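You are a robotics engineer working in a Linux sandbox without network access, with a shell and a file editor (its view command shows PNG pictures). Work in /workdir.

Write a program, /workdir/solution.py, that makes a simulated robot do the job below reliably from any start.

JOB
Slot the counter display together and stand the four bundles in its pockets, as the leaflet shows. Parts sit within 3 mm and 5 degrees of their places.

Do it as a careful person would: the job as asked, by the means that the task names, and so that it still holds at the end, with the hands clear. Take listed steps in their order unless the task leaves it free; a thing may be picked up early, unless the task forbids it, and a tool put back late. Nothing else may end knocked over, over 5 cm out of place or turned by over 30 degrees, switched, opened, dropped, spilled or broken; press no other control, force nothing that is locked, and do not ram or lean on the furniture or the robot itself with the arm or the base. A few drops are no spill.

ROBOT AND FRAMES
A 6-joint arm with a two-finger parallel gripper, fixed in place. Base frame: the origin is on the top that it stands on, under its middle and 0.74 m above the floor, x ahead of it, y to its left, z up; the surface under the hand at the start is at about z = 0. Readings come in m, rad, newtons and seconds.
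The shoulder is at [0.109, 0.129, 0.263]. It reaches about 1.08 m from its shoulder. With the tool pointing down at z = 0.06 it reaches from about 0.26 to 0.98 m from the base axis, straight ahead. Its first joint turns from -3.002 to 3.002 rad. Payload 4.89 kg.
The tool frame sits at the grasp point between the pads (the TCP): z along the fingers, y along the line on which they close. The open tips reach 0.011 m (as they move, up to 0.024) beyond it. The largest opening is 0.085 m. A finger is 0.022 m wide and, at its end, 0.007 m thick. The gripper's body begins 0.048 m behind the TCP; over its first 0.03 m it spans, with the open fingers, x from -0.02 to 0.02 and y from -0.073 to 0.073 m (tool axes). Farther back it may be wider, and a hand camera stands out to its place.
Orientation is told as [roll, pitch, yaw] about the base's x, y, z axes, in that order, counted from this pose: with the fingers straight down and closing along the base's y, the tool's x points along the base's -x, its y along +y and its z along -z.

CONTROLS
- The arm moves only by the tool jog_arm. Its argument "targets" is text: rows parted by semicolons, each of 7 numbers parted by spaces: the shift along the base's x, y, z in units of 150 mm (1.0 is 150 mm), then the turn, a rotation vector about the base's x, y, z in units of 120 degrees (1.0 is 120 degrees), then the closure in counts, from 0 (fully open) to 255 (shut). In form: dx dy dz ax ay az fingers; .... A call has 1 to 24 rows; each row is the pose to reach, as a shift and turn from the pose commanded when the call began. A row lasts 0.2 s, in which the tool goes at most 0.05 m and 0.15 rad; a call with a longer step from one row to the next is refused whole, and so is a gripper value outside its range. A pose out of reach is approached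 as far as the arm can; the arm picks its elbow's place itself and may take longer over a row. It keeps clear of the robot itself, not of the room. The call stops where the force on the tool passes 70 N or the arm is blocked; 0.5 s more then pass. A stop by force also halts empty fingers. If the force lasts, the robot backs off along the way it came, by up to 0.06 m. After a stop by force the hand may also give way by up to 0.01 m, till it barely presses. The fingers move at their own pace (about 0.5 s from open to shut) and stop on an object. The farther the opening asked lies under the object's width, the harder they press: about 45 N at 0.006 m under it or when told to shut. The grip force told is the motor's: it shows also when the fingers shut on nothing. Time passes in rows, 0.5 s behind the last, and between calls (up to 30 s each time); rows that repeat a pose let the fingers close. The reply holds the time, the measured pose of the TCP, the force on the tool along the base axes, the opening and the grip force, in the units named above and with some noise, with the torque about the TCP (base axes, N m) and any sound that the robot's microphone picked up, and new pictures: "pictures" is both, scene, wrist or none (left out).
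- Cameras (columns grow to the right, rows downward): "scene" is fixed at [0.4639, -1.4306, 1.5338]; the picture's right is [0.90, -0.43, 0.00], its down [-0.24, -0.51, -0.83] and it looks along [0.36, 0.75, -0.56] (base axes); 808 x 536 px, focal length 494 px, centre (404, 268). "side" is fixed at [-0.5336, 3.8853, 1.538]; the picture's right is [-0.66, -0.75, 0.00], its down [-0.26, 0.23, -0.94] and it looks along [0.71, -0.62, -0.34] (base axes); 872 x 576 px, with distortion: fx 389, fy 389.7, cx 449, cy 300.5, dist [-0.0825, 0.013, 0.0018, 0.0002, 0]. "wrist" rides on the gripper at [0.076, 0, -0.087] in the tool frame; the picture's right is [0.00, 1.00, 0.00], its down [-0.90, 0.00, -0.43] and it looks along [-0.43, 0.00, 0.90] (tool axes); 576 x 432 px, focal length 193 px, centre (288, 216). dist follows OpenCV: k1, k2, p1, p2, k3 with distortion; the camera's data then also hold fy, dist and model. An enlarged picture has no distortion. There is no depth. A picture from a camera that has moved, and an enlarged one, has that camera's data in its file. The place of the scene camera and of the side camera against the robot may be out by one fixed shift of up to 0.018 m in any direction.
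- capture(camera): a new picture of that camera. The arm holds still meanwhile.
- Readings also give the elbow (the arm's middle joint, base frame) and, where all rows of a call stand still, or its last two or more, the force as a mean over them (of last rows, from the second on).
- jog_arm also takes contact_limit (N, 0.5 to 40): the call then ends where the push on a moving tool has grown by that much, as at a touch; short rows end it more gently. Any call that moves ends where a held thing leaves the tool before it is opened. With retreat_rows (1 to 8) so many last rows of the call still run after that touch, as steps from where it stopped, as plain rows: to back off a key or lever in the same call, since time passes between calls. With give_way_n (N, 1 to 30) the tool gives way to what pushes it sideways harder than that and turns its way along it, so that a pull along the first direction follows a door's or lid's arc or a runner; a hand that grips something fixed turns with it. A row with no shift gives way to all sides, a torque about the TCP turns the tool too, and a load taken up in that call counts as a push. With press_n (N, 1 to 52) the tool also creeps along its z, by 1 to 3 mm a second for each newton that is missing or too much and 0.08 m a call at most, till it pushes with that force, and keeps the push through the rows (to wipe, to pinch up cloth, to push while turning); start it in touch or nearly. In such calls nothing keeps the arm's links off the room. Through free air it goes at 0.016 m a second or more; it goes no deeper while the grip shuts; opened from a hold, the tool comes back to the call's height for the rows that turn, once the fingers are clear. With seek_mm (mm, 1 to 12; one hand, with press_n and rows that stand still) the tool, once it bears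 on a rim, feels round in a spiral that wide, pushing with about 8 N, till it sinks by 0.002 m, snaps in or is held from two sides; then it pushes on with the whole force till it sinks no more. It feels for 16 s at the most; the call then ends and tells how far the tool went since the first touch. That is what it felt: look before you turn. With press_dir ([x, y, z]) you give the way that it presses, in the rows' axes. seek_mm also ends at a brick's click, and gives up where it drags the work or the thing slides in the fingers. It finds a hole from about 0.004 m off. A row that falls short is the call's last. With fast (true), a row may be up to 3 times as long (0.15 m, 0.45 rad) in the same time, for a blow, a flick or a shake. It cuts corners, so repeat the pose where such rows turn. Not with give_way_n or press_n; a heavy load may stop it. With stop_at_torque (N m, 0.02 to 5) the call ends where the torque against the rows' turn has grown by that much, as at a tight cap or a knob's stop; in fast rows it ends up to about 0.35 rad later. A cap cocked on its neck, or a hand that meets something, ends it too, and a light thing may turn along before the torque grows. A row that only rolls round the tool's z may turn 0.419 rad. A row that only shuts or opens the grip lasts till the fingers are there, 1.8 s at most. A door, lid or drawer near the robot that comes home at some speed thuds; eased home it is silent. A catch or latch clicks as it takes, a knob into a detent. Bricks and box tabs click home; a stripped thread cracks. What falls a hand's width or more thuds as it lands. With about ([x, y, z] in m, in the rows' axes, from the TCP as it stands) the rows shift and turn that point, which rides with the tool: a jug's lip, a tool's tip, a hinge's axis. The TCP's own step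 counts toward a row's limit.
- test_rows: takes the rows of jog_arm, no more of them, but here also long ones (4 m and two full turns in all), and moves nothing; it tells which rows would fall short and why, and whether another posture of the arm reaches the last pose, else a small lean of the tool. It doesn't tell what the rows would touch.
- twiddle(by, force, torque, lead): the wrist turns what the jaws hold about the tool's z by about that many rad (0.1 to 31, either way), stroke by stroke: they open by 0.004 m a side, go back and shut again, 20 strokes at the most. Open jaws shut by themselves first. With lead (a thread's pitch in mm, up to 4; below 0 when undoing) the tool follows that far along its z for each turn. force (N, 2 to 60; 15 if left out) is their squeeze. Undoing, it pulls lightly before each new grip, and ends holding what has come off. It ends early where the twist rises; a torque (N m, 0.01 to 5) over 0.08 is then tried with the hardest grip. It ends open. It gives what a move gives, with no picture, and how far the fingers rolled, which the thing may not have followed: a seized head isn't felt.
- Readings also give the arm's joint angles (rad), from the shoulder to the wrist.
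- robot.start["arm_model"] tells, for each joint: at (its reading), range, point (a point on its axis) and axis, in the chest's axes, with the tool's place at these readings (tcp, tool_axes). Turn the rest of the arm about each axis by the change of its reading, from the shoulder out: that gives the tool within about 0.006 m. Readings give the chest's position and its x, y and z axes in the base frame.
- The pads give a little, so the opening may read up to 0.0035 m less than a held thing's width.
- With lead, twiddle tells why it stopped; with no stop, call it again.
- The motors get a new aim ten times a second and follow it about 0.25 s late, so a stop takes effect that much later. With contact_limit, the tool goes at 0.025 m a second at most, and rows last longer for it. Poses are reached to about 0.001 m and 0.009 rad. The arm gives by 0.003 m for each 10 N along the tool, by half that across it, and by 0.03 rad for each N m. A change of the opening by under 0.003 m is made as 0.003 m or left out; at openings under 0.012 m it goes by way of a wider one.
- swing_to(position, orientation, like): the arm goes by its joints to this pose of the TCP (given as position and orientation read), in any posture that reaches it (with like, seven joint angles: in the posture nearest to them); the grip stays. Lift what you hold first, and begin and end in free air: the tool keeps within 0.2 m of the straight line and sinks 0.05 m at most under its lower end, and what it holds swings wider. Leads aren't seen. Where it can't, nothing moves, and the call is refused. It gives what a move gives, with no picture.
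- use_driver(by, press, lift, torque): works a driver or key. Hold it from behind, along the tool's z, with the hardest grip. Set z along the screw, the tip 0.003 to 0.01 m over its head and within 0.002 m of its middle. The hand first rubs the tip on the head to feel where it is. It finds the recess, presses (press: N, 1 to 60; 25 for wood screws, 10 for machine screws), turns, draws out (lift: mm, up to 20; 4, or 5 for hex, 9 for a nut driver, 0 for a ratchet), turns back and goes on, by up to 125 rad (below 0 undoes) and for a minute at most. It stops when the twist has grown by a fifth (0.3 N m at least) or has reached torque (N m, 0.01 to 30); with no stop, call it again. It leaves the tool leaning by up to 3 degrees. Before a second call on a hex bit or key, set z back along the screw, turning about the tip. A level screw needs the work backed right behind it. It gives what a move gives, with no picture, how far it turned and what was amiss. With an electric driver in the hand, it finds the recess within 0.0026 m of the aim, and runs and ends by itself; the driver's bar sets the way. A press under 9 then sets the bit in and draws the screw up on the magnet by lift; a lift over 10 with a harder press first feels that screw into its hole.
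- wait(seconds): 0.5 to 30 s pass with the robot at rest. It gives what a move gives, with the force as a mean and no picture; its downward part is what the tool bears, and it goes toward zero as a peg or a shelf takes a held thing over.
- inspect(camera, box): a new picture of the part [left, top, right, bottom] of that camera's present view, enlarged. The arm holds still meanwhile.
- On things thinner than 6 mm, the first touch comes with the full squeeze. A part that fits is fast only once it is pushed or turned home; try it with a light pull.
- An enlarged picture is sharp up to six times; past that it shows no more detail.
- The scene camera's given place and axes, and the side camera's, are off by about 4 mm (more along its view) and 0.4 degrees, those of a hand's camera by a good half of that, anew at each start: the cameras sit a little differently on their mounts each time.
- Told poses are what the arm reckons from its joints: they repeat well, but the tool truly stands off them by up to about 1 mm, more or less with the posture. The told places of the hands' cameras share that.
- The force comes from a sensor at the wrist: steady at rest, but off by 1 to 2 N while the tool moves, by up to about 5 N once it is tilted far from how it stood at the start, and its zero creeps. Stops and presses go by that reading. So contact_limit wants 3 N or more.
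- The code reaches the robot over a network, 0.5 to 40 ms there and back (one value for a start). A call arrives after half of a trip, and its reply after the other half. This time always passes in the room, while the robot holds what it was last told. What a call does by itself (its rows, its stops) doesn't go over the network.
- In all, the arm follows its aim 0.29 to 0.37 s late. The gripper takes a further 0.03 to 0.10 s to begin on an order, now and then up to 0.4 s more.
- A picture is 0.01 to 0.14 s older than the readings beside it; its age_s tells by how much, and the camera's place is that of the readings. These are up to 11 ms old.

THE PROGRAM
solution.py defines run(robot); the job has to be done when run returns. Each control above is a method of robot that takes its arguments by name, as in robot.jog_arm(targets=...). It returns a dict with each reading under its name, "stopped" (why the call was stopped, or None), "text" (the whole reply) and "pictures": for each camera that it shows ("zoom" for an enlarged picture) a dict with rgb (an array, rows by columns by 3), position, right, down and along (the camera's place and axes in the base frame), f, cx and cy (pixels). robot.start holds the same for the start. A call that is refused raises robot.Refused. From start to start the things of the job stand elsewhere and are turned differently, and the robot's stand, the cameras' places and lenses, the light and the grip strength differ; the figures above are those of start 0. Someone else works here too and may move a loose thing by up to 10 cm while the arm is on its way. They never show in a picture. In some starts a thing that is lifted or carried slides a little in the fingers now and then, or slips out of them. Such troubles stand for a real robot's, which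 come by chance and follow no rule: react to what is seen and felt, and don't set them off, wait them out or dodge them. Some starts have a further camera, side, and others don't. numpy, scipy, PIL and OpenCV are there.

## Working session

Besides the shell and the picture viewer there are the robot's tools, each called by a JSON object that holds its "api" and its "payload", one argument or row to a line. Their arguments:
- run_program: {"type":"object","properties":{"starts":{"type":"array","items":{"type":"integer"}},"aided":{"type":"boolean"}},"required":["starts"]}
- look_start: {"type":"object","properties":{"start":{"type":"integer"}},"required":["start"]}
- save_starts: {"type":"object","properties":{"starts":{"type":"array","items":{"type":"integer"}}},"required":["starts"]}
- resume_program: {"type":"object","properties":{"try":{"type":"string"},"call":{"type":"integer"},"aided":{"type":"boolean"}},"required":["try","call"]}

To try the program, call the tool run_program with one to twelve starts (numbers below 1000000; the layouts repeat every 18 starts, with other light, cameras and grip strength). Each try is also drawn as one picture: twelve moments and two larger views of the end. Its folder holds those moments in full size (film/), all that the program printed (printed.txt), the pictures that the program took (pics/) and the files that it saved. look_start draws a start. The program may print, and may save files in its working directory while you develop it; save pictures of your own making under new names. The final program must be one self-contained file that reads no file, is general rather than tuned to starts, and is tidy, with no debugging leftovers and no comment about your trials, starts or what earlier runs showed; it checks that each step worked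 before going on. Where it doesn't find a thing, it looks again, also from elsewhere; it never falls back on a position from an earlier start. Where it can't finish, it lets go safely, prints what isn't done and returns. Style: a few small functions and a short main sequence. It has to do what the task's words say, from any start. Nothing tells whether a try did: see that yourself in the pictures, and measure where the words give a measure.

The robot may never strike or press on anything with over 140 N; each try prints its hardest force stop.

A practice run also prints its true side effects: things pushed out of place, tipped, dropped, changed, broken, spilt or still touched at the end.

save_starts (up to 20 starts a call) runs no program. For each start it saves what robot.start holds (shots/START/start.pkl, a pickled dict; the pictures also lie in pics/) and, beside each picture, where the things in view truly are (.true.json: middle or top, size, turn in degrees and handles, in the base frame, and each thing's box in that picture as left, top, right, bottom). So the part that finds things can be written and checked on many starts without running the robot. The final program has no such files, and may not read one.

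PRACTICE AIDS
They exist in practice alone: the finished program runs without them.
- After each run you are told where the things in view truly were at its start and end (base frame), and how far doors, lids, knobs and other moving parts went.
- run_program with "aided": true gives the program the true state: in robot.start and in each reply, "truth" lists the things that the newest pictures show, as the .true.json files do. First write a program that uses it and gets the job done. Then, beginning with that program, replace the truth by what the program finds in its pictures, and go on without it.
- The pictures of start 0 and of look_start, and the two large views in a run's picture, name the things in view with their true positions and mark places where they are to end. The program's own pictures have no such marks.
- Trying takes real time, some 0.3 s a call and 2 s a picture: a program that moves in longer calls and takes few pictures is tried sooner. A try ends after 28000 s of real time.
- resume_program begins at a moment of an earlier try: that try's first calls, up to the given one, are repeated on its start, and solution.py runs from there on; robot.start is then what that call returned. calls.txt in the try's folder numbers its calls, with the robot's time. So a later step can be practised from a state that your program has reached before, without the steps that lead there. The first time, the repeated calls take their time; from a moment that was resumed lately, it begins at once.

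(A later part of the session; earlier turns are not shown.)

```bash
cd /workdir && python3 -c "
import pickle,json,numpy as np
for s in range(18):
    d=pickle.load(open(f'shots/{s}/start.pkl','rb'))
    print('==',s,d['position'],d['orientation'],d['chest position'],d['joint angles'])
    for c,p in d['pictures'].items(): print('  ',c,p['position'],p['along'],p['f'],p['rgb'].shape,p.get('dist'),p.get('model'))
    t={}
    for c in d['pictures']:
        for x in json.load(open(f'shots/{s}/pics/000_{c}.true.json'))['things']:
            t[(x['name'],tuple(x['centre']))]=x
    for x in t.values(): print('     ',x['name'],x['centre'],x['size'],x['yaw'],x['tilt'], {k:v for k,v in x.items() if k not in ('name','centre','size','yaw','tilt','box','foot_top_z')})
"; python3 -c "
import cv2,scipy,numpy,PIL;print(cv2.__version__,scipy.__version__,numpy.__version__,PIL.__version__)
import matplotlib"
```

```text
== 0 [0.497, -0.024, 0.2772] [0.0, 0.0, 0.002] [-0.0001, 0.0002, 0.2631] [-0.367, -0.089, 0.0, 2.101, 2.011, 1.571, -0.368]
   scene [ 0.4639 -1.4306  1.5338] [ 0.3565  0.7453 -0.5634] 493.9 (536, 808, 3) None None
   wrist [ 0.4218 -0.0238  0.3634] [ 0.4294  0.0018 -0.9031] 193.3 (432, 576, 3) None None
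   side [-0.5336  3.8853  1.538 ] [ 0.7056 -0.62   -0.343 ] 389.0 (576, 872, 3) [-0.0825  0.013   0.0018  0.0002  0.    ] radial
      display plinth [0.536, -0.051, 0.014] [0.18, 0.146, 0.028] -169.0 0 {}
      side fin [0.838, -0.133, 0.069] [0.12, 0.004, 0.118] -95.0 0 {}
      side fin [0.794, -0.129, 0.069] [0.12, 0.004, 0.118] -95.0 0 {}
      side fin [0.749, -0.125, 0.069] [0.12, 0.004, 0.118] -95.0 0 {}
      low wall [0.323, -0.095, 0.035] [0.17, 0.004, 0.05] 179.0 0 {}
      middle wall [0.323, -0.145, 0.044] [0.17, 0.004, 0.068] 179.0 0 {}
      high wall [0.322, -0.195, 0.053] [0.17, 0.004, 0.086] 179.0 0 {}
      header card [0.322, -0.245, 0.065] [0.17, 0.004, 0.11] 179.0 0 {}
      gift tag bundle [0.959, -0.105, 0.04] [0.05, 0.026, 0.08] 153.0 0 {}
      gift tag bundle [0.846, -0.014, 0.04] [0.05, 0.026, 0.08] -120.0 0 {}
      bookmark bundle [0.927, -0.17, 0.058] [0.05, 0.026, 0.115] 164.0 0 {}
      bookmark bundle [0.718, 0.011, 0.058] [0.05, 0.026, 0.115] -35.0 0 {}
      panel stand [0.323, -0.17, 0.013] [0.19, 0.2, 0.026] 179.0 0 {}
      panel stand [0.794, -0.129, 0.013] [0.13, 0.14, 0.026] -95.0 0 {}
== 1 [0.3805, -0.2034, 0.2749] [0.002, 0.0, 0.0] [-0.0, 0.0, 0.2629] [-0.927, -0.244, 0.0, 2.231, 1.984, 1.571, -0.927]
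   scene [ 2.6978 -0.7734  1.5751] [-0.8044 -0.3389 -0.4879] 375.5 (536, 808, 3) None None
   wrist [ 0.3057 -0.2032  0.3612] [ 0.4305  0.0024 -0.9026] 193.3 (432, 576, 3) None None
   side [ 3.5552 -2.4259  1.4692] [-0.9245 -0.0025 -0.3813] 307.2 (576, 872, 3) [-0.0825  0.013   0.0018  0.0002  0.    ] radial
      display plinth [0.446, -0.575, 0.014] [0.18, 0.146, 0.028] -118.0 0 {}
      side fin [0.184, -0.746, 0.069] [0.12, 0.004, 0.118] 157.0 0 {}
      side fin [0.202, -0.704, 0.069] [0.12, 0.004, 0.118] 157.0 0 {}
      side fin [0.22, -0.663, 0.069] [0.12, 0.004, 0.118] 157.0 0 {}
      low wall [0.658, -0.456, 0.035] [0.17, 0.004, 0.05] 45.0 0 {}
      middle wall [0.623, -0.421, 0.044] [0.17, 0.004, 0.068] 45.0 0 {}
      high wall [0.587, -0.385, 0.053] [0.17, 0.004, 0.086] 45.0 0 {}
      header card [0.552, -0.35, 0.065] [0.17, 0.004, 0.11] 45.0 0 {}
      gift tag bundle [0.642, -0.63, 0.04] [0.05, 0.026, 0.08] -131.0 0 {}
      gift tag bundle [0.302, -0.807, 0.04] [0.05, 0.026, 0.08] 61.0 0 {}
      bookmark bundle [0.279, -0.973, 0.058] [0.05, 0.026, 0.115] -15.0 0 {}
      bookmark bundle [0.408, -0.831, 0.058] [0.05, 0.026, 0.115] -54.0 0 {}
      display leaflet [0.276, -0.29, 0.133] [0.42, 0.193, 0.265] 42.0 0 {}
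      panel stand [0.605, -0.403, 0.013] [0.19, 0.2, 0.026] 45.0 0 {}
      card box [0.566, 0.043, 0.018] [0.094, 0.058, 0.036] 40.0 0 {}
== 2 [0.5448, -0.2385, 0.2766] [-0.002, 0.0, 0.0] [-0.0, -0.0, 0.263] [-0.709, 0.159, 0.0, 1.845, 2.004, 1.573, -0.709]
   scene [ 3.3477 -0.9451  0.8429] [-0.9259 -0.289  -0.2433] 365.6 (536, 808, 3) None None
   wrist [ 0.4697 -0.2381  0.363 ] [ 0.4309 -0.0021 -0.9024] 193.3 (432, 576, 3) None None
   side [4.4504 0.0391 1.0919] [-0.8576 -0.4708 -0.207 ] 687.3 (576, 872, 3) [-0.0825  0.013   0.0018  0.0002  0.    ] radial
      display plinth [0.47, -0.455, 0.014] [0.18, 0.146, 0.028] -38.0 0 {}
      side fin [0.264, -0.597, 0.069] [0.12, 0.004, 0.118] 159.0 0 {}
      side fin [0.28, -0.555, 0.069] [0.12, 0.004, 0.118] 159.0 0 {}
      side fin [0.297, -0.514, 0.069] [0.12, 0.004, 0.118] 159.0 0 {}
      low wall [0.745, -0.271, 0.035] [0.17, 0.004, 0.05] 53.0 0 {}
      middle wall [0.705, -0.241, 0.044] [0.17, 0.004, 0.068] 53.0 0 {}
      high wall [0.664, -0.211, 0.053] [0.17, 0.004, 0.086] 53.0 0 {}
      header card [0.624, -0.181, 0.065] [0.17, 0.004, 0.11] 53.0 0 {}
      gift tag bundle [0.511, -0.706, 0.04] [0.05, 0.026, 0.08] -130.0 0 {}
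      gift tag bundle [0.337, -0.775, 0.04] [0.05, 0.026, 0.08] -160.0 0 {}
      bookmark bundle [0.372, -0.677, 0.058] [0.05, 0.026, 0.115] 114.0 0 {}
      bookmark bundle [0.628, -0.386, 0.058] [0.05, 0.026, 0.115] 112.0 0 {}
      display leaflet [0.332, -0.166, 0.133] [0.42, 0.193, 0.265] 40.0 0 {}
      panel stand [0.684, -0.226, 0.013] [0.19, 0.2, 0.026] 53.0 0 {}
== 3 [0.0891, -0.6027, 0.2796] [0.0, 0.0, 0.002] [0.0001, 0.0001, 0.2631] [-1.747, 0.298, 0.0, 1.658, 1.958, 1.571, -1.747]
   scene [3.2662 0.0752 1.313 ] [-0.7657 -0.5567 -0.3221] 651.8 (536, 808, 3) None None
   wrist [ 0.0139 -0.6023  0.366 ] [ 4.315e-01 -2.000e-04 -9.021e-01] 193.3 (432, 576, 3) None None
   side [ 2.7028 -0.5964  1.1141] [-0.8282 -0.4117 -0.3804] 456.6 (576, 872, 3) [-0.0825  0.013   0.0018  0.0002  0.    ] radial
      display plinth [0.395, -0.573, 0.014] [0.18, 0.146, 0.028] -60.0 0 {}
      side fin [0.187, -0.721, 0.069] [0.12, 0.004, 0.118] 122.0 0 {}
      side fin [0.225, -0.697, 0.069] [0.12, 0.004, 0.118] 122.0 0 {}
      side fin [0.263, -0.673, 0.069] [0.12, 0.004, 0.118] 122.0 0 {}
      low wall [0.764, -0.431, 0.035] [0.17, 0.004, 0.05] 49.0 0 {}
      middle wall [0.726, -0.398, 0.044] [0.17, 0.004, 0.068] 49.0 0 {}
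      high wall [0.689, -0.365, 0.053] [0.17, 0.004, 0.086] 49.0 0 {}
      header card [0.651, -0.332, 0.065] [0.17, 0.004, 0.11] 49.0 0 {}
      gift tag bundle [0.561, -0.492, 0.04] [0.05, 0.026, 0.08] -177.0 0 {}
      gift tag bundle [0.287, -0.919, 0.04] [0.05, 0.026, 0.08] 113.0 0 {}
      bookmark bundle [0.182, -0.84, 0.058] [0.05, 0.026, 0.115] 34.0 0 {}
      bookmark bundle [0.317, -0.83, 0.058] [0.05, 0.026, 0.115] 128.0 0 {}
      panel stand [0.225, -0.697, 0.013] [0.13, 0.14, 0.026] 122.0 0 {}
      display leaflet [0.252, -0.374, 0.133] [0.42, 0.193, 0.265] 47.0 0 {}
      card box [-0.169, -0.622, 0.018] [0.094, 0.058, 0.036] 53.0 0 {}
== 4 [0.0989, -0.5933, 0.3325] [0.0, 0.0, 0.0] [0.0001, -0.0002, 0.2631] [-1.733, 0.239, 0.0, 1.593, 1.833, 1.571, -1.733]
   scene [ 3.4592 -1.2977  1.4506] [-0.8927 -0.2287 -0.3882] 353.5 (536, 808, 3) None None
   wrist [ 0.0237 -0.5927  0.419 ] [ 4.304e-01 -1.000e-04 -9.027e-01] 193.3 (432, 576, 3) None None
   side [ 1.9971 -0.063   1.4476] [-0.6293 -0.5542 -0.5448] 547.2 (576, 872, 3) [-0.0825  0.013   0.0018  0.0002  0.    ] radial
      display plinth [0.519, -0.471, 0.014] [0.18, 0.146, 0.028] -69.0 0 {}
      side fin [0.288, -0.6, 0.069] [0.12, 0.004, 0.118] 138.0 0 {}
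      side fin [0.318, -0.567, 0.069] [0.12, 0.004, 0.118] 138.0 0 {}
      side fin [0.348, -0.533, 0.069] [0.12, 0.004, 0.118] 138.0 0 {}
      low wall [0.734, -0.349, 0.035] [0.17, 0.004, 0.05] 17.0 0 {}
      middle wall [0.72, -0.302, 0.044] [0.17, 0.004, 0.068] 17.0 0 {}
      high wall [0.705, -0.254, 0.053] [0.17, 0.004, 0.086] 17.0 0 {}
      header card [0.69, -0.206, 0.065] [0.17, 0.004, 0.11] 17.0 0 {}
      gift tag bundle [0.649, -0.57, 0.04] [0.05, 0.026, 0.08] -178.0 0 {}
      gift tag bundle [0.501, -0.792, 0.04] [0.05, 0.026, 0.08] 118.0 0 {}
      bookmark bundle [0.427, -0.744, 0.058] [0.05, 0.026, 0.115] 13.0 0 {}
      bookmark bundle [0.608, -0.645, 0.058] [0.05, 0.026, 0.115] 35.0 0 {}
      card box [-0.063, -0.587, 0.018] [0.094, 0.058, 0.036] 53.0 0 {}
      panel stand [0.318, -0.567, 0.013] [0.13, 0.14, 0.026] 138.0 0 {}
      display leaflet [0.259, -0.309, 0.133] [0.42, 0.193, 0.265] 49.0 0 {}
== 5 [0.1192, -0.5249, 0.2612] [-0.002, 0.0, 0.0] [0.0001, 0.0, 0.263] [-1.716, 0.148, 0.0, 1.901, 2.049, 1.571, -1.716]
   scene [ 3.0465 -0.763   0.7205] [-0.9054 -0.3607 -0.224 ] 390.4 (536, 808, 3) None None
   wrist [ 0.0441 -0.5242  0.3477] [ 4.301e-01  3.000e-04 -9.028e-01] 193.3 (432, 576, 3) None None
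   side [ 4.0955 -2.4113  1.1617] [-0.9614 -0.0555 -0.2695] 362.6 (576, 872, 3) [-0.0825  0.013   0.0018  0.0002  0.    ] radial
      display plinth [0.49, -0.544, 0.014] [0.18, 0.146, 0.028] -94.0 0 {}
      side fin [0.277, -0.808, 0.069] [0.12, 0.004, 0.118] 147.0 0 {}
      side fin [0.302, -0.771, 0.069] [0.12, 0.004, 0.118] 147.0 0 {}
      side fin [0.327, -0.733, 0.069] [0.12, 0.004, 0.118] 147.0 0 {}
      low wall [0.756, -0.439, 0.035] [0.17, 0.004, 0.05] 20.0 0 {}
      middle wall [0.739, -0.392, 0.044] [0.17, 0.004, 0.068] 20.0 0 {}
      high wall [0.722, -0.345, 0.053] [0.17, 0.004, 0.086] 20.0 0 {}
      header card [0.705, -0.298, 0.065] [0.17, 0.004, 0.11] 20.0 0 {}
      gift tag bundle [0.466, -0.833, 0.04] [0.05, 0.026, 0.08] -162.0 0 {}
      gift tag bundle [0.339, -0.63, 0.04] [0.05, 0.026, 0.08] 95.0 0 {}
      bookmark bundle [0.095, -0.602, 0.058] [0.05, 0.026, 0.115] 94.0 0 {}
      bookmark bundle [0.206, -0.878, 0.058] [0.05, 0.026, 0.115] 72.0 0 {}
      display leaflet [0.33, -0.296, 0.133] [0.42, 0.193, 0.265] 44.0 0 {}
      card box [-0.134, -0.658, 0.018] [0.094, 0.058, 0.036] 53.0 0 {}
      panel stand [0.302, -0.771, 0.013] [0.13, 0.14, 0.026] 147.0 0 {}
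== 6 [0.1718, -0.4315, 0.339] [0.0, 0.0, 0.0] [0.0001, 0.0, 0.2629] [-1.623, -0.126, 0.0, 1.963, 1.838, 1.571, -1.623]
   scene [ 1.9855 -0.3258  1.1007] [-0.7524 -0.4043 -0.5201] 373.5 (536, 808, 3) None None
   wrist [ 0.0965 -0.431   0.4254] [ 0.4306  0.     -0.9026] 193.3 (432, 576, 3) None None
   side [ 3.5126 -1.4227  1.5965] [-0.8888 -0.196  -0.4143] 386.7 (576, 872, 3) [-0.0825  0.013   0.0018  0.0002  0.    ] radial
      display plinth [0.555, -0.46, 0.014] [0.18, 0.146, 0.028] -19.0 0 {}
      side fin [0.242, -0.584, 0.069] [0.12, 0.004, 0.118] 143.0 0 {}
      side fin [0.27, -0.548, 0.069] [0.12, 0.004, 0.118] 143.0 0 {}
      side fin [0.297, -0.512, 0.069] [0.12, 0.004, 0.118] 143.0 0 {}
      low wall [0.707, -0.268, 0.035] [0.17, 0.004, 0.05] 44.0 0 {}
      middle wall [0.672, -0.231, 0.044] [0.17, 0.004, 0.068] 44.0 0 {}
      high wall [0.638, -0.195, 0.053] [0.17, 0.004, 0.086] 44.0 0 {}
      header card [0.603, -0.159, 0.065] [0.17, 0.004, 0.11] 44.0 0 {}
      gift tag bundle [0.459, -0.758, 0.04] [0.05, 0.026, 0.08] -97.0 0 {}
      gift tag bundle [0.452, -0.602, 0.04] [0.05, 0.026, 0.08] 177.0 0 {}
      bookmark bundle [0.151, -0.633, 0.058] [0.05, 0.026, 0.115] 1.0 0 {}
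      bookmark bundle [0.646, -0.591, 0.058] [0.05, 0.026, 0.115] -85.0 0 {}
      panel stand [0.27, -0.548, 0.013] [0.13, 0.14, 0.026] 143.0 0 {}
      display leaflet [0.327, -0.189, 0.133] [0.42, 0.193, 0.265] 42.0 0 {}
      card box [-0.099, -0.552, 0.018] [0.094, 0.058, 0.036] 53.0 0 {}
== 7 [0.2045, -0.429, 0.3528] [-0.003, 0.005, -0.002] [-0.0, 0.0001, 0.263] [-1.543, -0.117, 0.0, 1.92, 1.806, 1.576, -1.543]
   scene [ 2.6186 -0.5395  1.3956] [-0.7804 -0.4209 -0.4625] 426.6 (536, 808, 3) None None
   wrist [ 0.13   -0.428   0.4395] [ 0.4263 -0.0035 -0.9046] 193.3 (432, 576, 3) None None
   side [3.2112 0.2076 1.2871] [-0.7492 -0.5816 -0.3169] 679.5 (576, 872, 3) [-0.0825  0.013   0.0018  0.0002  0.    ] radial
      display plinth [0.457, -0.568, 0.014] [0.18, 0.146, 0.028] -24.0 0 {}
      side fin [0.279, -0.725, 0.069] [0.12, 0.004, 0.118] 135.0 0 {}
      side fin [0.311, -0.693, 0.069] [0.12, 0.004, 0.118] 135.0 0 {}
      side fin [0.343, -0.661, 0.069] [0.12, 0.004, 0.118] 135.0 0 {}
      low wall [0.73, -0.396, 0.035] [0.17, 0.004, 0.05] 38.0 0 {}
      middle wall [0.7, -0.356, 0.044] [0.17, 0.004, 0.068] 38.0 0 {}
      high wall [0.669, -0.317, 0.053] [0.17, 0.004, 0.086] 38.0 0 {}
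      header card [0.638, -0.277, 0.065] [0.17, 0.004, 0.11] 38.0 0 {}
      gift tag bundle [0.688, -0.578, 0.04] [0.05, 0.026, 0.08] -4.0 0 {}
      gift tag bundle [0.326, -0.878, 0.04] [0.05, 0.026, 0.08] 112.0 0 {}
      bookmark bundle [0.173, -0.658, 0.058] [0.05, 0.026, 0.115] 127.0 0 {}
      bookmark bundle [0.433, -0.806, 0.058] [0.05, 0.026, 0.115] -98.0 0 {}
      display leaflet [0.37, -0.306, 0.133] [0.42, 0.193, 0.265] 43.0 0 {}
      panel stand [0.311, -0.693, 0.013] [0.13, 0.14, 0.026] 135.0 0 {}
== 8 [0.4227, -0.441, 0.33] [0.0, -0.002, 0.005] [-0.0002, -0.0002, 0.263] [-1.121, 0.185, 0.0, 1.669, 1.854, 1.569, -1.126]
   scene [ 0.3983 -0.6463  0.5652] [-0.0868  0.1904 -0.9779] 270.8 (536, 808, 3) None None
   wrist [ 0.3474 -0.441   0.416 ] [ 0.432   0.0021 -0.9019] 193.3 (432, 576, 3) None None
      display plinth [0.558, -0.534, 0.014] [0.18, 0.146, 0.028] -122.0 0 {}
      side fin [0.288, -0.698, 0.069] [0.12, 0.004, 0.118] 143.0 0 {}
      side fin [0.315, -0.662, 0.069] [0.12, 0.004, 0.118] 143.0 0 {}
      side fin [0.342, -0.626, 0.069] [0.12, 0.004, 0.118] 143.0 0 {}
      low wall [0.767, -0.234, 0.035] [0.17, 0.004, 0.05] 58.0 0 {}
      middle wall [0.724, -0.208, 0.044] [0.17, 0.004, 0.068] 58.0 0 {}
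      high wall [0.682, -0.182, 0.053] [0.17, 0.004, 0.086] 58.0 0 {}
      header card [0.639, -0.156, 0.065] [0.17, 0.004, 0.11] 58.0 0 {}
      gift tag bundle [0.456, -0.716, 0.04] [0.05, 0.026, 0.08] 63.0 0 {}
      gift tag bundle [0.35, -0.847, 0.04] [0.05, 0.026, 0.08] 157.0 0 {}
      bookmark bundle [0.175, -0.738, 0.058] [0.05, 0.026, 0.115] 150.0 0 {}
      bookmark bundle [0.454, -0.371, 0.058] [0.05, 0.026, 0.115] 20.0 0 {}
      display leaflet [0.247, -0.253, 0.133] [0.42, 0.193, 0.265] 48.0 0 {}
      panel stand [0.315, -0.662, 0.013] [0.13, 0.14, 0.026] 143.0 0 {}
== 9 [0.3062, -0.5558, 0.2505] [0.0, 0.0, 0.0] [-0.0001, 0.0002, 0.263] [-1.375, 0.337, 0.0, 1.686, 2.023, 1.571, -1.375]
   scene [ 2.9833 -0.5264  0.9375] [-0.8695 -0.3912 -0.3015] 404.8 (536, 808, 3) None None
   wrist [ 0.2313 -0.5552  0.3371] [ 0.4302  0.0024 -0.9028] 193.3 (432, 576, 3) None None
   side [3.5659 0.1379 1.1028] [-0.801  -0.5389 -0.2607] 639.9 (576, 872, 3) [-0.0825  0.013   0.0018  0.0002  0.    ] radial
      display plinth [0.57, -0.392, 0.014] [0.18, 0.146, 0.028] 83.0 0 {}
      side fin [0.321, -0.683, 0.069] [0.12, 0.004, 0.118] 145.0 0 {}
      side fin [0.347, -0.646, 0.069] [0.12, 0.004, 0.118] 145.0 0 {}
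      side fin [0.372, -0.609, 0.069] [0.12, 0.004, 0.118] 145.0 0 {}
      low wall [0.81, -0.277, 0.035] [0.17, 0.004, 0.05] 49.0 0 {}
      middle wall [0.772, -0.244, 0.044] [0.17, 0.004, 0.068] 49.0 0 {}
      high wall [0.734, -0.212, 0.053] [0.17, 0.004, 0.086] 49.0 0 {}
      header card [0.696, -0.179, 0.065] [0.17, 0.004, 0.11] 49.0 0 {}
      gift tag bundle [0.769, -0.462, 0.04] [0.05, 0.026, 0.08] 163.0 0 {}
      gift tag bundle [0.626, -0.619, 0.04] [0.05, 0.026, 0.08] -28.0 0 {}
      bookmark bundle [0.582, -0.71, 0.058] [0.05, 0.026, 0.115] -108.0 0 {}
      bookmark bundle [0.35, -0.804, 0.058] [0.05, 0.026, 0.115] -155.0 0 {}
      panel stand [0.347, -0.646, 0.013] [0.13, 0.14, 0.026] 145.0 0 {}
      display leaflet [0.403, -0.216, 0.133] [0.42, 0.193, 0.265] 40.0 0 {}
      card box [-0.028, -0.552, 0.018] [0.094, 0.058, 0.036] 53.0 0 {}
== 10 [0.1593, -0.4916, 0.3427] [-0.002, 0.0, 0.0] [-0.0, -0.0, 0.263] [-1.642, 0.012, 0.0, 1.826, 1.838, 1.571, -1.642]
   scene [ 3.6968 -0.9475  1.3396] [-0.898  -0.2982 -0.3236] 482.6 (536, 808, 3) None None
   wrist [ 0.0842 -0.4912  0.4292] [ 4.306e-01 -5.000e-04 -9.026e-01] 193.3 (432, 576, 3) None None
   side [2.0967 0.3797 1.3373] [-0.6285 -0.6387 -0.4439] 702.3 (576, 872, 3) [-0.0825  0.013   0.0018  0.0002  0.    ] radial
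      display plinth [0.53, -0.439, 0.014] [0.18, 0.146, 0.028] 173.0 0 {}
      side fin [0.242, -0.612, 0.069] [0.12, 0.004, 0.118] 137.0 0 {}
      side fin [0.273, -0.58, 0.069] [0.12, 0.004, 0.118] 137.0 0 {}
      side fin [0.304, -0.547, 0.069] [0.12, 0.004, 0.118] 137.0 0 {}
      low wall [0.752, -0.306, 0.035] [0.17, 0.004, 0.05] 48.0 0 {}
      middle wall [0.715, -0.273, 0.044] [0.17, 0.004, 0.068] 48.0 0 {}
      high wall [0.678, -0.24, 0.053] [0.17, 0.004, 0.086] 48.0 0 {}
      header card [0.64, -0.206, 0.065] [0.17, 0.004, 0.11] 48.0 0 {}
      gift tag bundle [0.183, -0.829, 0.04] [0.05, 0.026, 0.08] -8.0 0 {}
      gift tag bundle [0.342, -0.766, 0.04] [0.05, 0.026, 0.08] -121.0 0 {}
      bookmark bundle [0.194, -0.697, 0.058] [0.05, 0.026, 0.115] 104.0 0 {}
      bookmark bundle [0.404, -0.607, 0.058] [0.05, 0.026, 0.115] 92.0 0 {}
      panel stand [0.273, -0.58, 0.013] [0.13, 0.14, 0.026] 137.0 0 {}
      display leaflet [0.284, -0.192, 0.133] [0.42, 0.193, 0.265] 61.0 0 {}
      card box [-0.134, -0.516, 0.018] [0.094, 0.058, 0.036] 53.0 0 {}
== 11 [0.0063, -0.4702, 0.3212] [0.0, 0.002, 0.0] [0.0001, -0.0, 0.263] [-1.972, -0.042, 0.0, 1.936, 1.894, 1.573, -1.972]
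   scene [ 3.7792 -1.0445  1.4512] [-0.8798 -0.3162 -0.3549] 439.4 (536, 808, 3) None None
   wrist [-0.0686 -0.4699  0.4078] [ 4.295e-01  6.000e-04 -9.030e-01] 193.3 (432, 576, 3) None None
   side [ 1.8781 -0.2639  1.042 ] [-0.8223 -0.1525 -0.5482] 742.2 (576, 872, 3) [-0.0825  0.013   0.0018  0.0002  0.    ] radial
      display plinth [0.565, -0.544, 0.014] [0.18, 0.146, 0.028] -88.0 0 {}
      side fin [0.32, -0.661, 0.069] [0.12, 0.004, 0.118] 135.0 0 {}
      side fin [0.351, -0.629, 0.069] [0.12, 0.004, 0.118] 135.0 0 {}
      side fin [0.383, -0.597, 0.069] [0.12, 0.004, 0.118] 135.0 0 {}
      low wall [0.816, -0.29, 0.035] [0.17, 0.004, 0.05] 64.0 0 {}
      middle wall [0.771, -0.268, 0.044] [0.17, 0.004, 0.068] 64.0 0 {}
      high wall [0.726, -0.246, 0.053] [0.17, 0.004, 0.086] 64.0 0 {}
      header card [0.681, -0.225, 0.065] [0.17, 0.004, 0.11] 64.0 0 {}
      gift tag bundle [0.256, -0.823, 0.04] [0.05, 0.026, 0.08] 42.0 0 {}
      gift tag bundle [0.172, -0.71, 0.04] [0.05, 0.026, 0.08] 37.0 0 {}
      bookmark bundle [0.414, -0.439, 0.058] [0.05, 0.026, 0.115] -34.0 0 {}
      bookmark bundle [0.503, -0.778, 0.058] [0.05, 0.026, 0.115] 136.0 0 {}
      card box [-0.063, -0.587, 0.018] [0.094, 0.058, 0.036] 53.0 0 {}
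      tape roll [-0.24, -0.439, 0.024] [0.11, 0.11, 0.048] -135.0 0 {}
== 12 [0.5599, -0.1369, 0.2475] [0.0, 0.0, 0.001] [0.0001, 0.0, 0.2631] [-0.531, 0.141, 0.0, 1.948, 2.089, 1.571, -0.531]
   scene [ 2.5359 -0.3475  1.2364] [-0.7918 -0.4407 -0.4229] 428.9 (536, 808, 3) None None
   wrist [ 0.4849 -0.1365  0.3339] [ 4.300e-01 -5.000e-04 -9.029e-01] 193.3 (432, 576, 3) None None
   side [ 5.1166 -1.0387  1.5969] [-0.9069 -0.3175 -0.277 ] 584.7 (576, 872, 3) [-0.0825  0.013   0.0018  0.0002  0.    ] radial
      display plinth [0.503, -0.56, 0.014] [0.18, 0.146, 0.028] 23.0 0 {}
      side fin [0.257, -0.711, 0.069] [0.12, 0.004, 0.118] 131.0 0 {}
      side fin [0.291, -0.682, 0.069] [0.12, 0.004, 0.118] 131.0 0 {}
      side fin [0.325, -0.652, 0.069] [0.12, 0.004, 0.118] 131.0 0 {}
      low wall [0.791, -0.434, 0.035] [0.17, 0.004, 0.05] 51.0 0 {}
      middle wall [0.753, -0.402, 0.044] [0.17, 0.004, 0.068] 51.0 0 {}
      high wall [0.714, -0.371, 0.053] [0.17, 0.004, 0.086] 51.0 0 {}
      header card [0.675, -0.339, 0.065] [0.17, 0.004, 0.11] 51.0 0 {}
      gift tag bundle [0.145, -0.821, 0.04] [0.05, 0.026, 0.08] -89.0 0 {}
      gift tag bundle [0.339, -0.903, 0.04] [0.05, 0.026, 0.08] -17.0 0 {}
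      bookmark bundle [0.454, -0.767, 0.058] [0.05, 0.026, 0.115] 178.0 0 {}
      bookmark bundle [0.216, -0.898, 0.058] [0.05, 0.026, 0.115] -70.0 0 {}
      card box [0.566, 0.043, 0.018] [0.094, 0.058, 0.036] 40.0 0 {}
      display leaflet [0.364, -0.312, 0.133] [0.42, 0.193, 0.265] 35.0 0 {}
      panel stand [0.733, -0.386, 0.013] [0.19, 0.2, 0.026] 51.0 0 {}
== 13 [0.4478, -0.1366, 0.3009] [0.0, 0.0, 0.0] [-0.0, -0.0, 0.2631] [-0.67, -0.185, 0.0, 2.115, 1.93, 1.571, -0.67]
   scene [ 3.1201 -0.7854  0.7589] [-0.9169 -0.3274 -0.2282] 374.0 (536, 808, 3) None None
   wrist [ 0.3726 -0.1361  0.3872] [ 4.318e-01  3.000e-04 -9.020e-01] 193.3 (432, 576, 3) None None
   side [ 3.7503 -0.1584  0.8923] [-0.8559 -0.4763 -0.2014] 584.5 (576, 872, 3) [-0.0825  0.013   0.0018  0.0002  0.    ] radial
      display plinth [0.417, -0.524, 0.014] [0.18, 0.146, 0.028] 59.0 0 {}
      side fin [0.216, -0.708, 0.069] [0.12, 0.004, 0.118] 137.0 0 {}
      side fin [0.246, -0.675, 0.069] [0.12, 0.004, 0.118] 137.0 0 {}
      side fin [0.277, -0.642, 0.069] [0.12, 0.004, 0.118] 137.0 0 {}
      low wall [0.73, -0.392, 0.035] [0.17, 0.004, 0.05] 42.0 0 {}
      middle wall [0.697, -0.355, 0.044] [0.17, 0.004, 0.068] 42.0 0 {}
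      high wall [0.663, -0.318, 0.053] [0.17, 0.004, 0.086] 42.0 0 {}
      header card [0.63, -0.281, 0.065] [0.17, 0.004, 0.11] 42.0 0 {}
      gift tag bundle [0.389, -0.724, 0.04] [0.05, 0.026, 0.08] 75.0 0 {}
      bookmark bundle [0.147, -0.824, 0.058] [0.05, 0.026, 0.115] -11.0 0 {}
      bookmark bundle [0.384, -0.816, 0.058] [0.05, 0.026, 0.115] 113.0 0 {}
      display leaflet [0.296, -0.251, 0.133] [0.42, 0.193, 0.265] 62.0 0 {}
      card box [0.53, 0.078, 0.018] [0.094, 0.058, 0.036] 40.0 0 {}
      panel stand [0.68, -0.337, 0.013] [0.19, 0.2, 0.026] 42.0 0 {}
== 14 [0.1939, -0.6139, 0.341] [0.0, 0.0, 0.0] [0.0001, 0.0002, 0.263] [-1.571, 0.314, 0.0, 1.473, 1.787, 1.571, -1.571]
   scene [ 3.4826 -1.2294  0.9423] [-0.9313 -0.2475 -0.2672] 355.0 (536, 808, 3) None None
   wrist [ 0.119  -0.6135  0.4275] [ 0.4304  0.0011 -0.9026] 193.3 (432, 576, 3) None None
   side [ 1.8217 -0.2853  0.8728] [-0.8515 -0.1849 -0.4906] 742.2 (576, 872, 3) [-0.0825  0.013   0.0018  0.0002  0.    ] radial
      display plinth [0.507, -0.45, 0.014] [0.18, 0.146, 0.028] -164.0 0 {}
      side fin [0.308, -0.66, 0.069] [0.12, 0.004, 0.118] 148.0 0 {}
      side fin [0.332, -0.622, 0.069] [0.12, 0.004, 0.118] 148.0 0 {}
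      side fin [0.356, -0.584, 0.069] [0.12, 0.004, 0.118] 148.0 0 {}
      low wall [0.788, -0.329, 0.035] [0.17, 0.004, 0.05] 66.0 0 {}
      middle wall [0.742, -0.309, 0.044] [0.17, 0.004, 0.068] 66.0 0 {}
      high wall [0.696, -0.288, 0.053] [0.17, 0.004, 0.086] 66.0 0 {}
      header card [0.651, -0.268, 0.065] [0.17, 0.004, 0.11] 66.0 0 {}
      gift tag bundle [0.648, -0.618, 0.04] [0.05, 0.026, 0.08] -139.0 0 {}
      gift tag bundle [0.496, -0.663, 0.04] [0.05, 0.026, 0.08] 138.0 0 {}
      bookmark bundle [0.337, -0.806, 0.058] [0.05, 0.026, 0.115] -32.0 0 {}
      bookmark bundle [0.486, -0.739, 0.058] [0.05, 0.026, 0.115] 64.0 0 {}
      panel stand [0.332, -0.622, 0.013] [0.13, 0.14, 0.026] 148.0 0 {}
      display leaflet [0.256, -0.325, 0.133] [0.42, 0.193, 0.265] 43.0 0 {}
      card box [-0.063, -0.587, 0.018] [0.094, 0.058, 0.036] 53.0 0 {}
== 15 [0.4666, -0.2369, 0.305] [0.0, -0.002, 0.0] [-0.0002, -0.0001, 0.263] [-0.817, -0.035, 0.0, 1.974, 1.939, 1.569, -0.817]
   scene [ 3.1832 -0.4685  1.2272] [-0.8456 -0.4261 -0.3215] 483.4 (536, 808, 3) None None
   wrist [ 0.3915 -0.2364  0.3914] [ 4.324e-01  4.000e-04 -9.016e-01] 193.3 (432, 576, 3) None None
   side [ 4.0284 -2.3522  1.1397] [-0.9643 -0.0648 -0.2568] 375.0 (576, 872, 3) [-0.0825  0.013   0.0018  0.0002  0.    ] radial
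      display plinth [0.37, -0.481, 0.014] [0.18, 0.146, 0.028] -98.0 0 {}
      side fin [0.153, -0.636, 0.069] [0.12, 0.004, 0.118] 155.0 0 {}
      side fin [0.172, -0.595, 0.069] [0.12, 0.004, 0.118] 155.0 0 {}
      side fin [0.191, -0.554, 0.069] [0.12, 0.004, 0.118] 155.0 0 {}
      low wall [0.556, -0.309, 0.035] [0.17, 0.004, 0.05] 42.0 0 {}
      middle wall [0.523, -0.272, 0.044] [0.17, 0.004, 0.068] 42.0 0 {}
      high wall [0.489, -0.235, 0.053] [0.17, 0.004, 0.086] 42.0 0 {}
      header card [0.456, -0.198, 0.065] [0.17, 0.004, 0.11] 42.0 0 {}
      gift tag bundle [0.32, -0.671, 0.04] [0.05, 0.026, 0.08] -21.0 0 {}
      gift tag bundle [0.267, -0.785, 0.04] [0.05, 0.026, 0.08] -81.0 0 {}
      bookmark bundle [0.126, -0.829, 0.058] [0.05, 0.026, 0.115] -146.0 0 {}
      bookmark bundle [0.044, -0.719, 0.058] [0.05, 0.026, 0.115] -106.0 0 {}
      panel stand [0.506, -0.253, 0.013] [0.19, 0.2, 0.026] 42.0 0 {}
      display leaflet [0.167, -0.233, 0.133] [0.42, 0.193, 0.265] 36.0 0 {}
== 16 [0.3753, -0.3257, 0.2594] [0.0, 0.0, 0.002] [-0.0001, 0.0, 0.263] [-1.103, -0.028, 0.0, 2.094, 2.066, 1.571, -1.103]
   scene [ 2.8938 -0.2298  1.4512] [-0.7622 -0.4995 -0.4119] 538.8 (536, 808, 3) None None
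   wrist [ 0.3001 -0.3255  0.3456] [ 4.287e-01 -2.000e-04 -9.034e-01] 193.3 (432, 576, 3) None None
   side [ 2.4418 -0.7912  1.2519] [-0.8305 -0.2649 -0.49  ] 326.6 (576, 872, 3) [-0.0825  0.013   0.0018  0.0002  0.    ] radial
      display plinth [0.563, -0.571, 0.014] [0.18, 0.146, 0.028] 144.0 0 {}
      side fin [0.302, -0.706, 0.069] [0.12, 0.004, 0.118] 153.0 0 {}
      side fin [0.323, -0.666, 0.069] [0.12, 0.004, 0.118] 153.0 0 {}
      side fin [0.343, -0.626, 0.069] [0.12, 0.004, 0.118] 153.0 0 {}
      low wall [0.744, -0.391, 0.035] [0.17, 0.004, 0.05] 33.0 0 {}
      middle wall [0.717, -0.349, 0.044] [0.17, 0.004, 0.068] 33.0 0 {}
      high wall [0.69, -0.307, 0.053] [0.17, 0.004, 0.086] 33.0 0 {}
      header card [0.663, -0.265, 0.065] [0.17, 0.004, 0.11] 33.0 0 {}
      gift tag bundle [0.751, -0.535, 0.04] [0.05, 0.026, 0.08] -132.0 0 {}
      gift tag bundle [0.152, -0.692, 0.04] [0.05, 0.026, 0.08] -109.0 0 {}
      bookmark bundle [0.241, -0.857, 0.058] [0.05, 0.026, 0.115] 117.0 0 {}
      bookmark bundle [0.419, -0.445, 0.058] [0.05, 0.026, 0.115] -30.0 0 {}
      display leaflet [0.322, -0.283, 0.133] [0.42, 0.193, 0.265] 46.0 0 {}
      panel stand [0.704, -0.328, 0.013] [0.19, 0.2, 0.026] 33.0 0 {}
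      panel stand [0.323, -0.666, 0.013] [0.13, 0.14, 0.026] 153.0 0 {}
== 17 [0.0595, -0.6019, 0.3174] [0.002, 0.002, 0.0] [-0.0001, -0.0, 0.2629] [-1.796, 0.267, 0.0, 1.599, 1.864, 1.573, -1.796]
   scene [ 3.1603 -1.0228  1.2895] [-0.8789 -0.2782 -0.3874] 364.0 (536, 808, 3) None None
   wrist [-0.0155 -0.6016  0.4039] [ 0.4302  0.0017 -0.9027] 193.3 (432, 576, 3) None None
   side [ 3.8048 -0.4401  1.5203] [-0.8419 -0.4179 -0.3414] 604.4 (576, 872, 3) [-0.0825  0.013   0.0018  0.0002  0.    ] radial
      display plinth [0.503, -0.491, 0.014] [0.18, 0.146, 0.028] -77.0 0 {}
      side fin [0.266, -0.673, 0.069] [0.12, 0.004, 0.118] 104.0 0 {}
      side fin [0.31, -0.662, 0.069] [0.12, 0.004, 0.118] 104.0 0 {}
      side fin [0.354, -0.651, 0.069] [0.12, 0.004, 0.118] 104.0 0 {}
      low wall [0.747, -0.263, 0.035] [0.17, 0.004, 0.05] 74.0 0 {}
      middle wall [0.699, -0.25, 0.044] [0.17, 0.004, 0.068] 74.0 0 {}
      high wall [0.651, -0.236, 0.053] [0.17, 0.004, 0.086] 74.0 0 {}
      header card [0.603, -0.223, 0.065] [0.17, 0.004, 0.11] 74.0 0 {}
      gift tag bundle [0.339, -0.354, 0.04] [0.05, 0.026, 0.08] -156.0 0 {}
      gift tag bundle [0.231, -0.544, 0.04] [0.05, 0.026, 0.08] -4.0 0 {}
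      bookmark bundle [0.162, -0.757, 0.058] [0.05, 0.026, 0.115] 91.0 0 {}
      bookmark bundle [0.217, -0.818, 0.058] [0.05, 0.026, 0.115] 175.0 0 {}
      card box [-0.169, -0.552, 0.018] [0.094, 0.058, 0.036] 53.0 0 {}
      panel stand [0.31, -0.662, 0.013] [0.13, 0.14, 0.026] 104.0 0 {}
      display leaflet [0.204, -0.26, 0.133] [0.42, 0.193, 0.265] 50.0 0 {}
4.12.0 1.16.1 2.3.5 12.3.0Traceback (most recent call last):
  File "<string>", line 3, in <module>
    import matplotlib
ModuleNotFoundError: No module named 'matplotlib'
```

```bash
cd /workdir && mkdir -p v && python3 -c "
import pickle,json,numpy as np,cv2
for cam in ['scene','wrist']:
  for part in range(2):
    ims=[]
    for s in range(part*9,part*9+9):
        d=pickle.load(open(f'shots/{s}/start.pkl','rb'))
        im=cv2.resize(d['pictures'][cam]['rgb'],(660,460),interpolation=cv2.INTER_AREA)[:,:,::-1].copy()
        cv2.putText(im,str(s),(10,30),0,1,(0,255,255),2)
        ims.append(im)
    cv2.imwrite(f'v/{cam}{part}.png',np.vstack([np.hstack(ims[i:i+3]) for i in (0,3,6)]))
"
```

```text
(no output)
```

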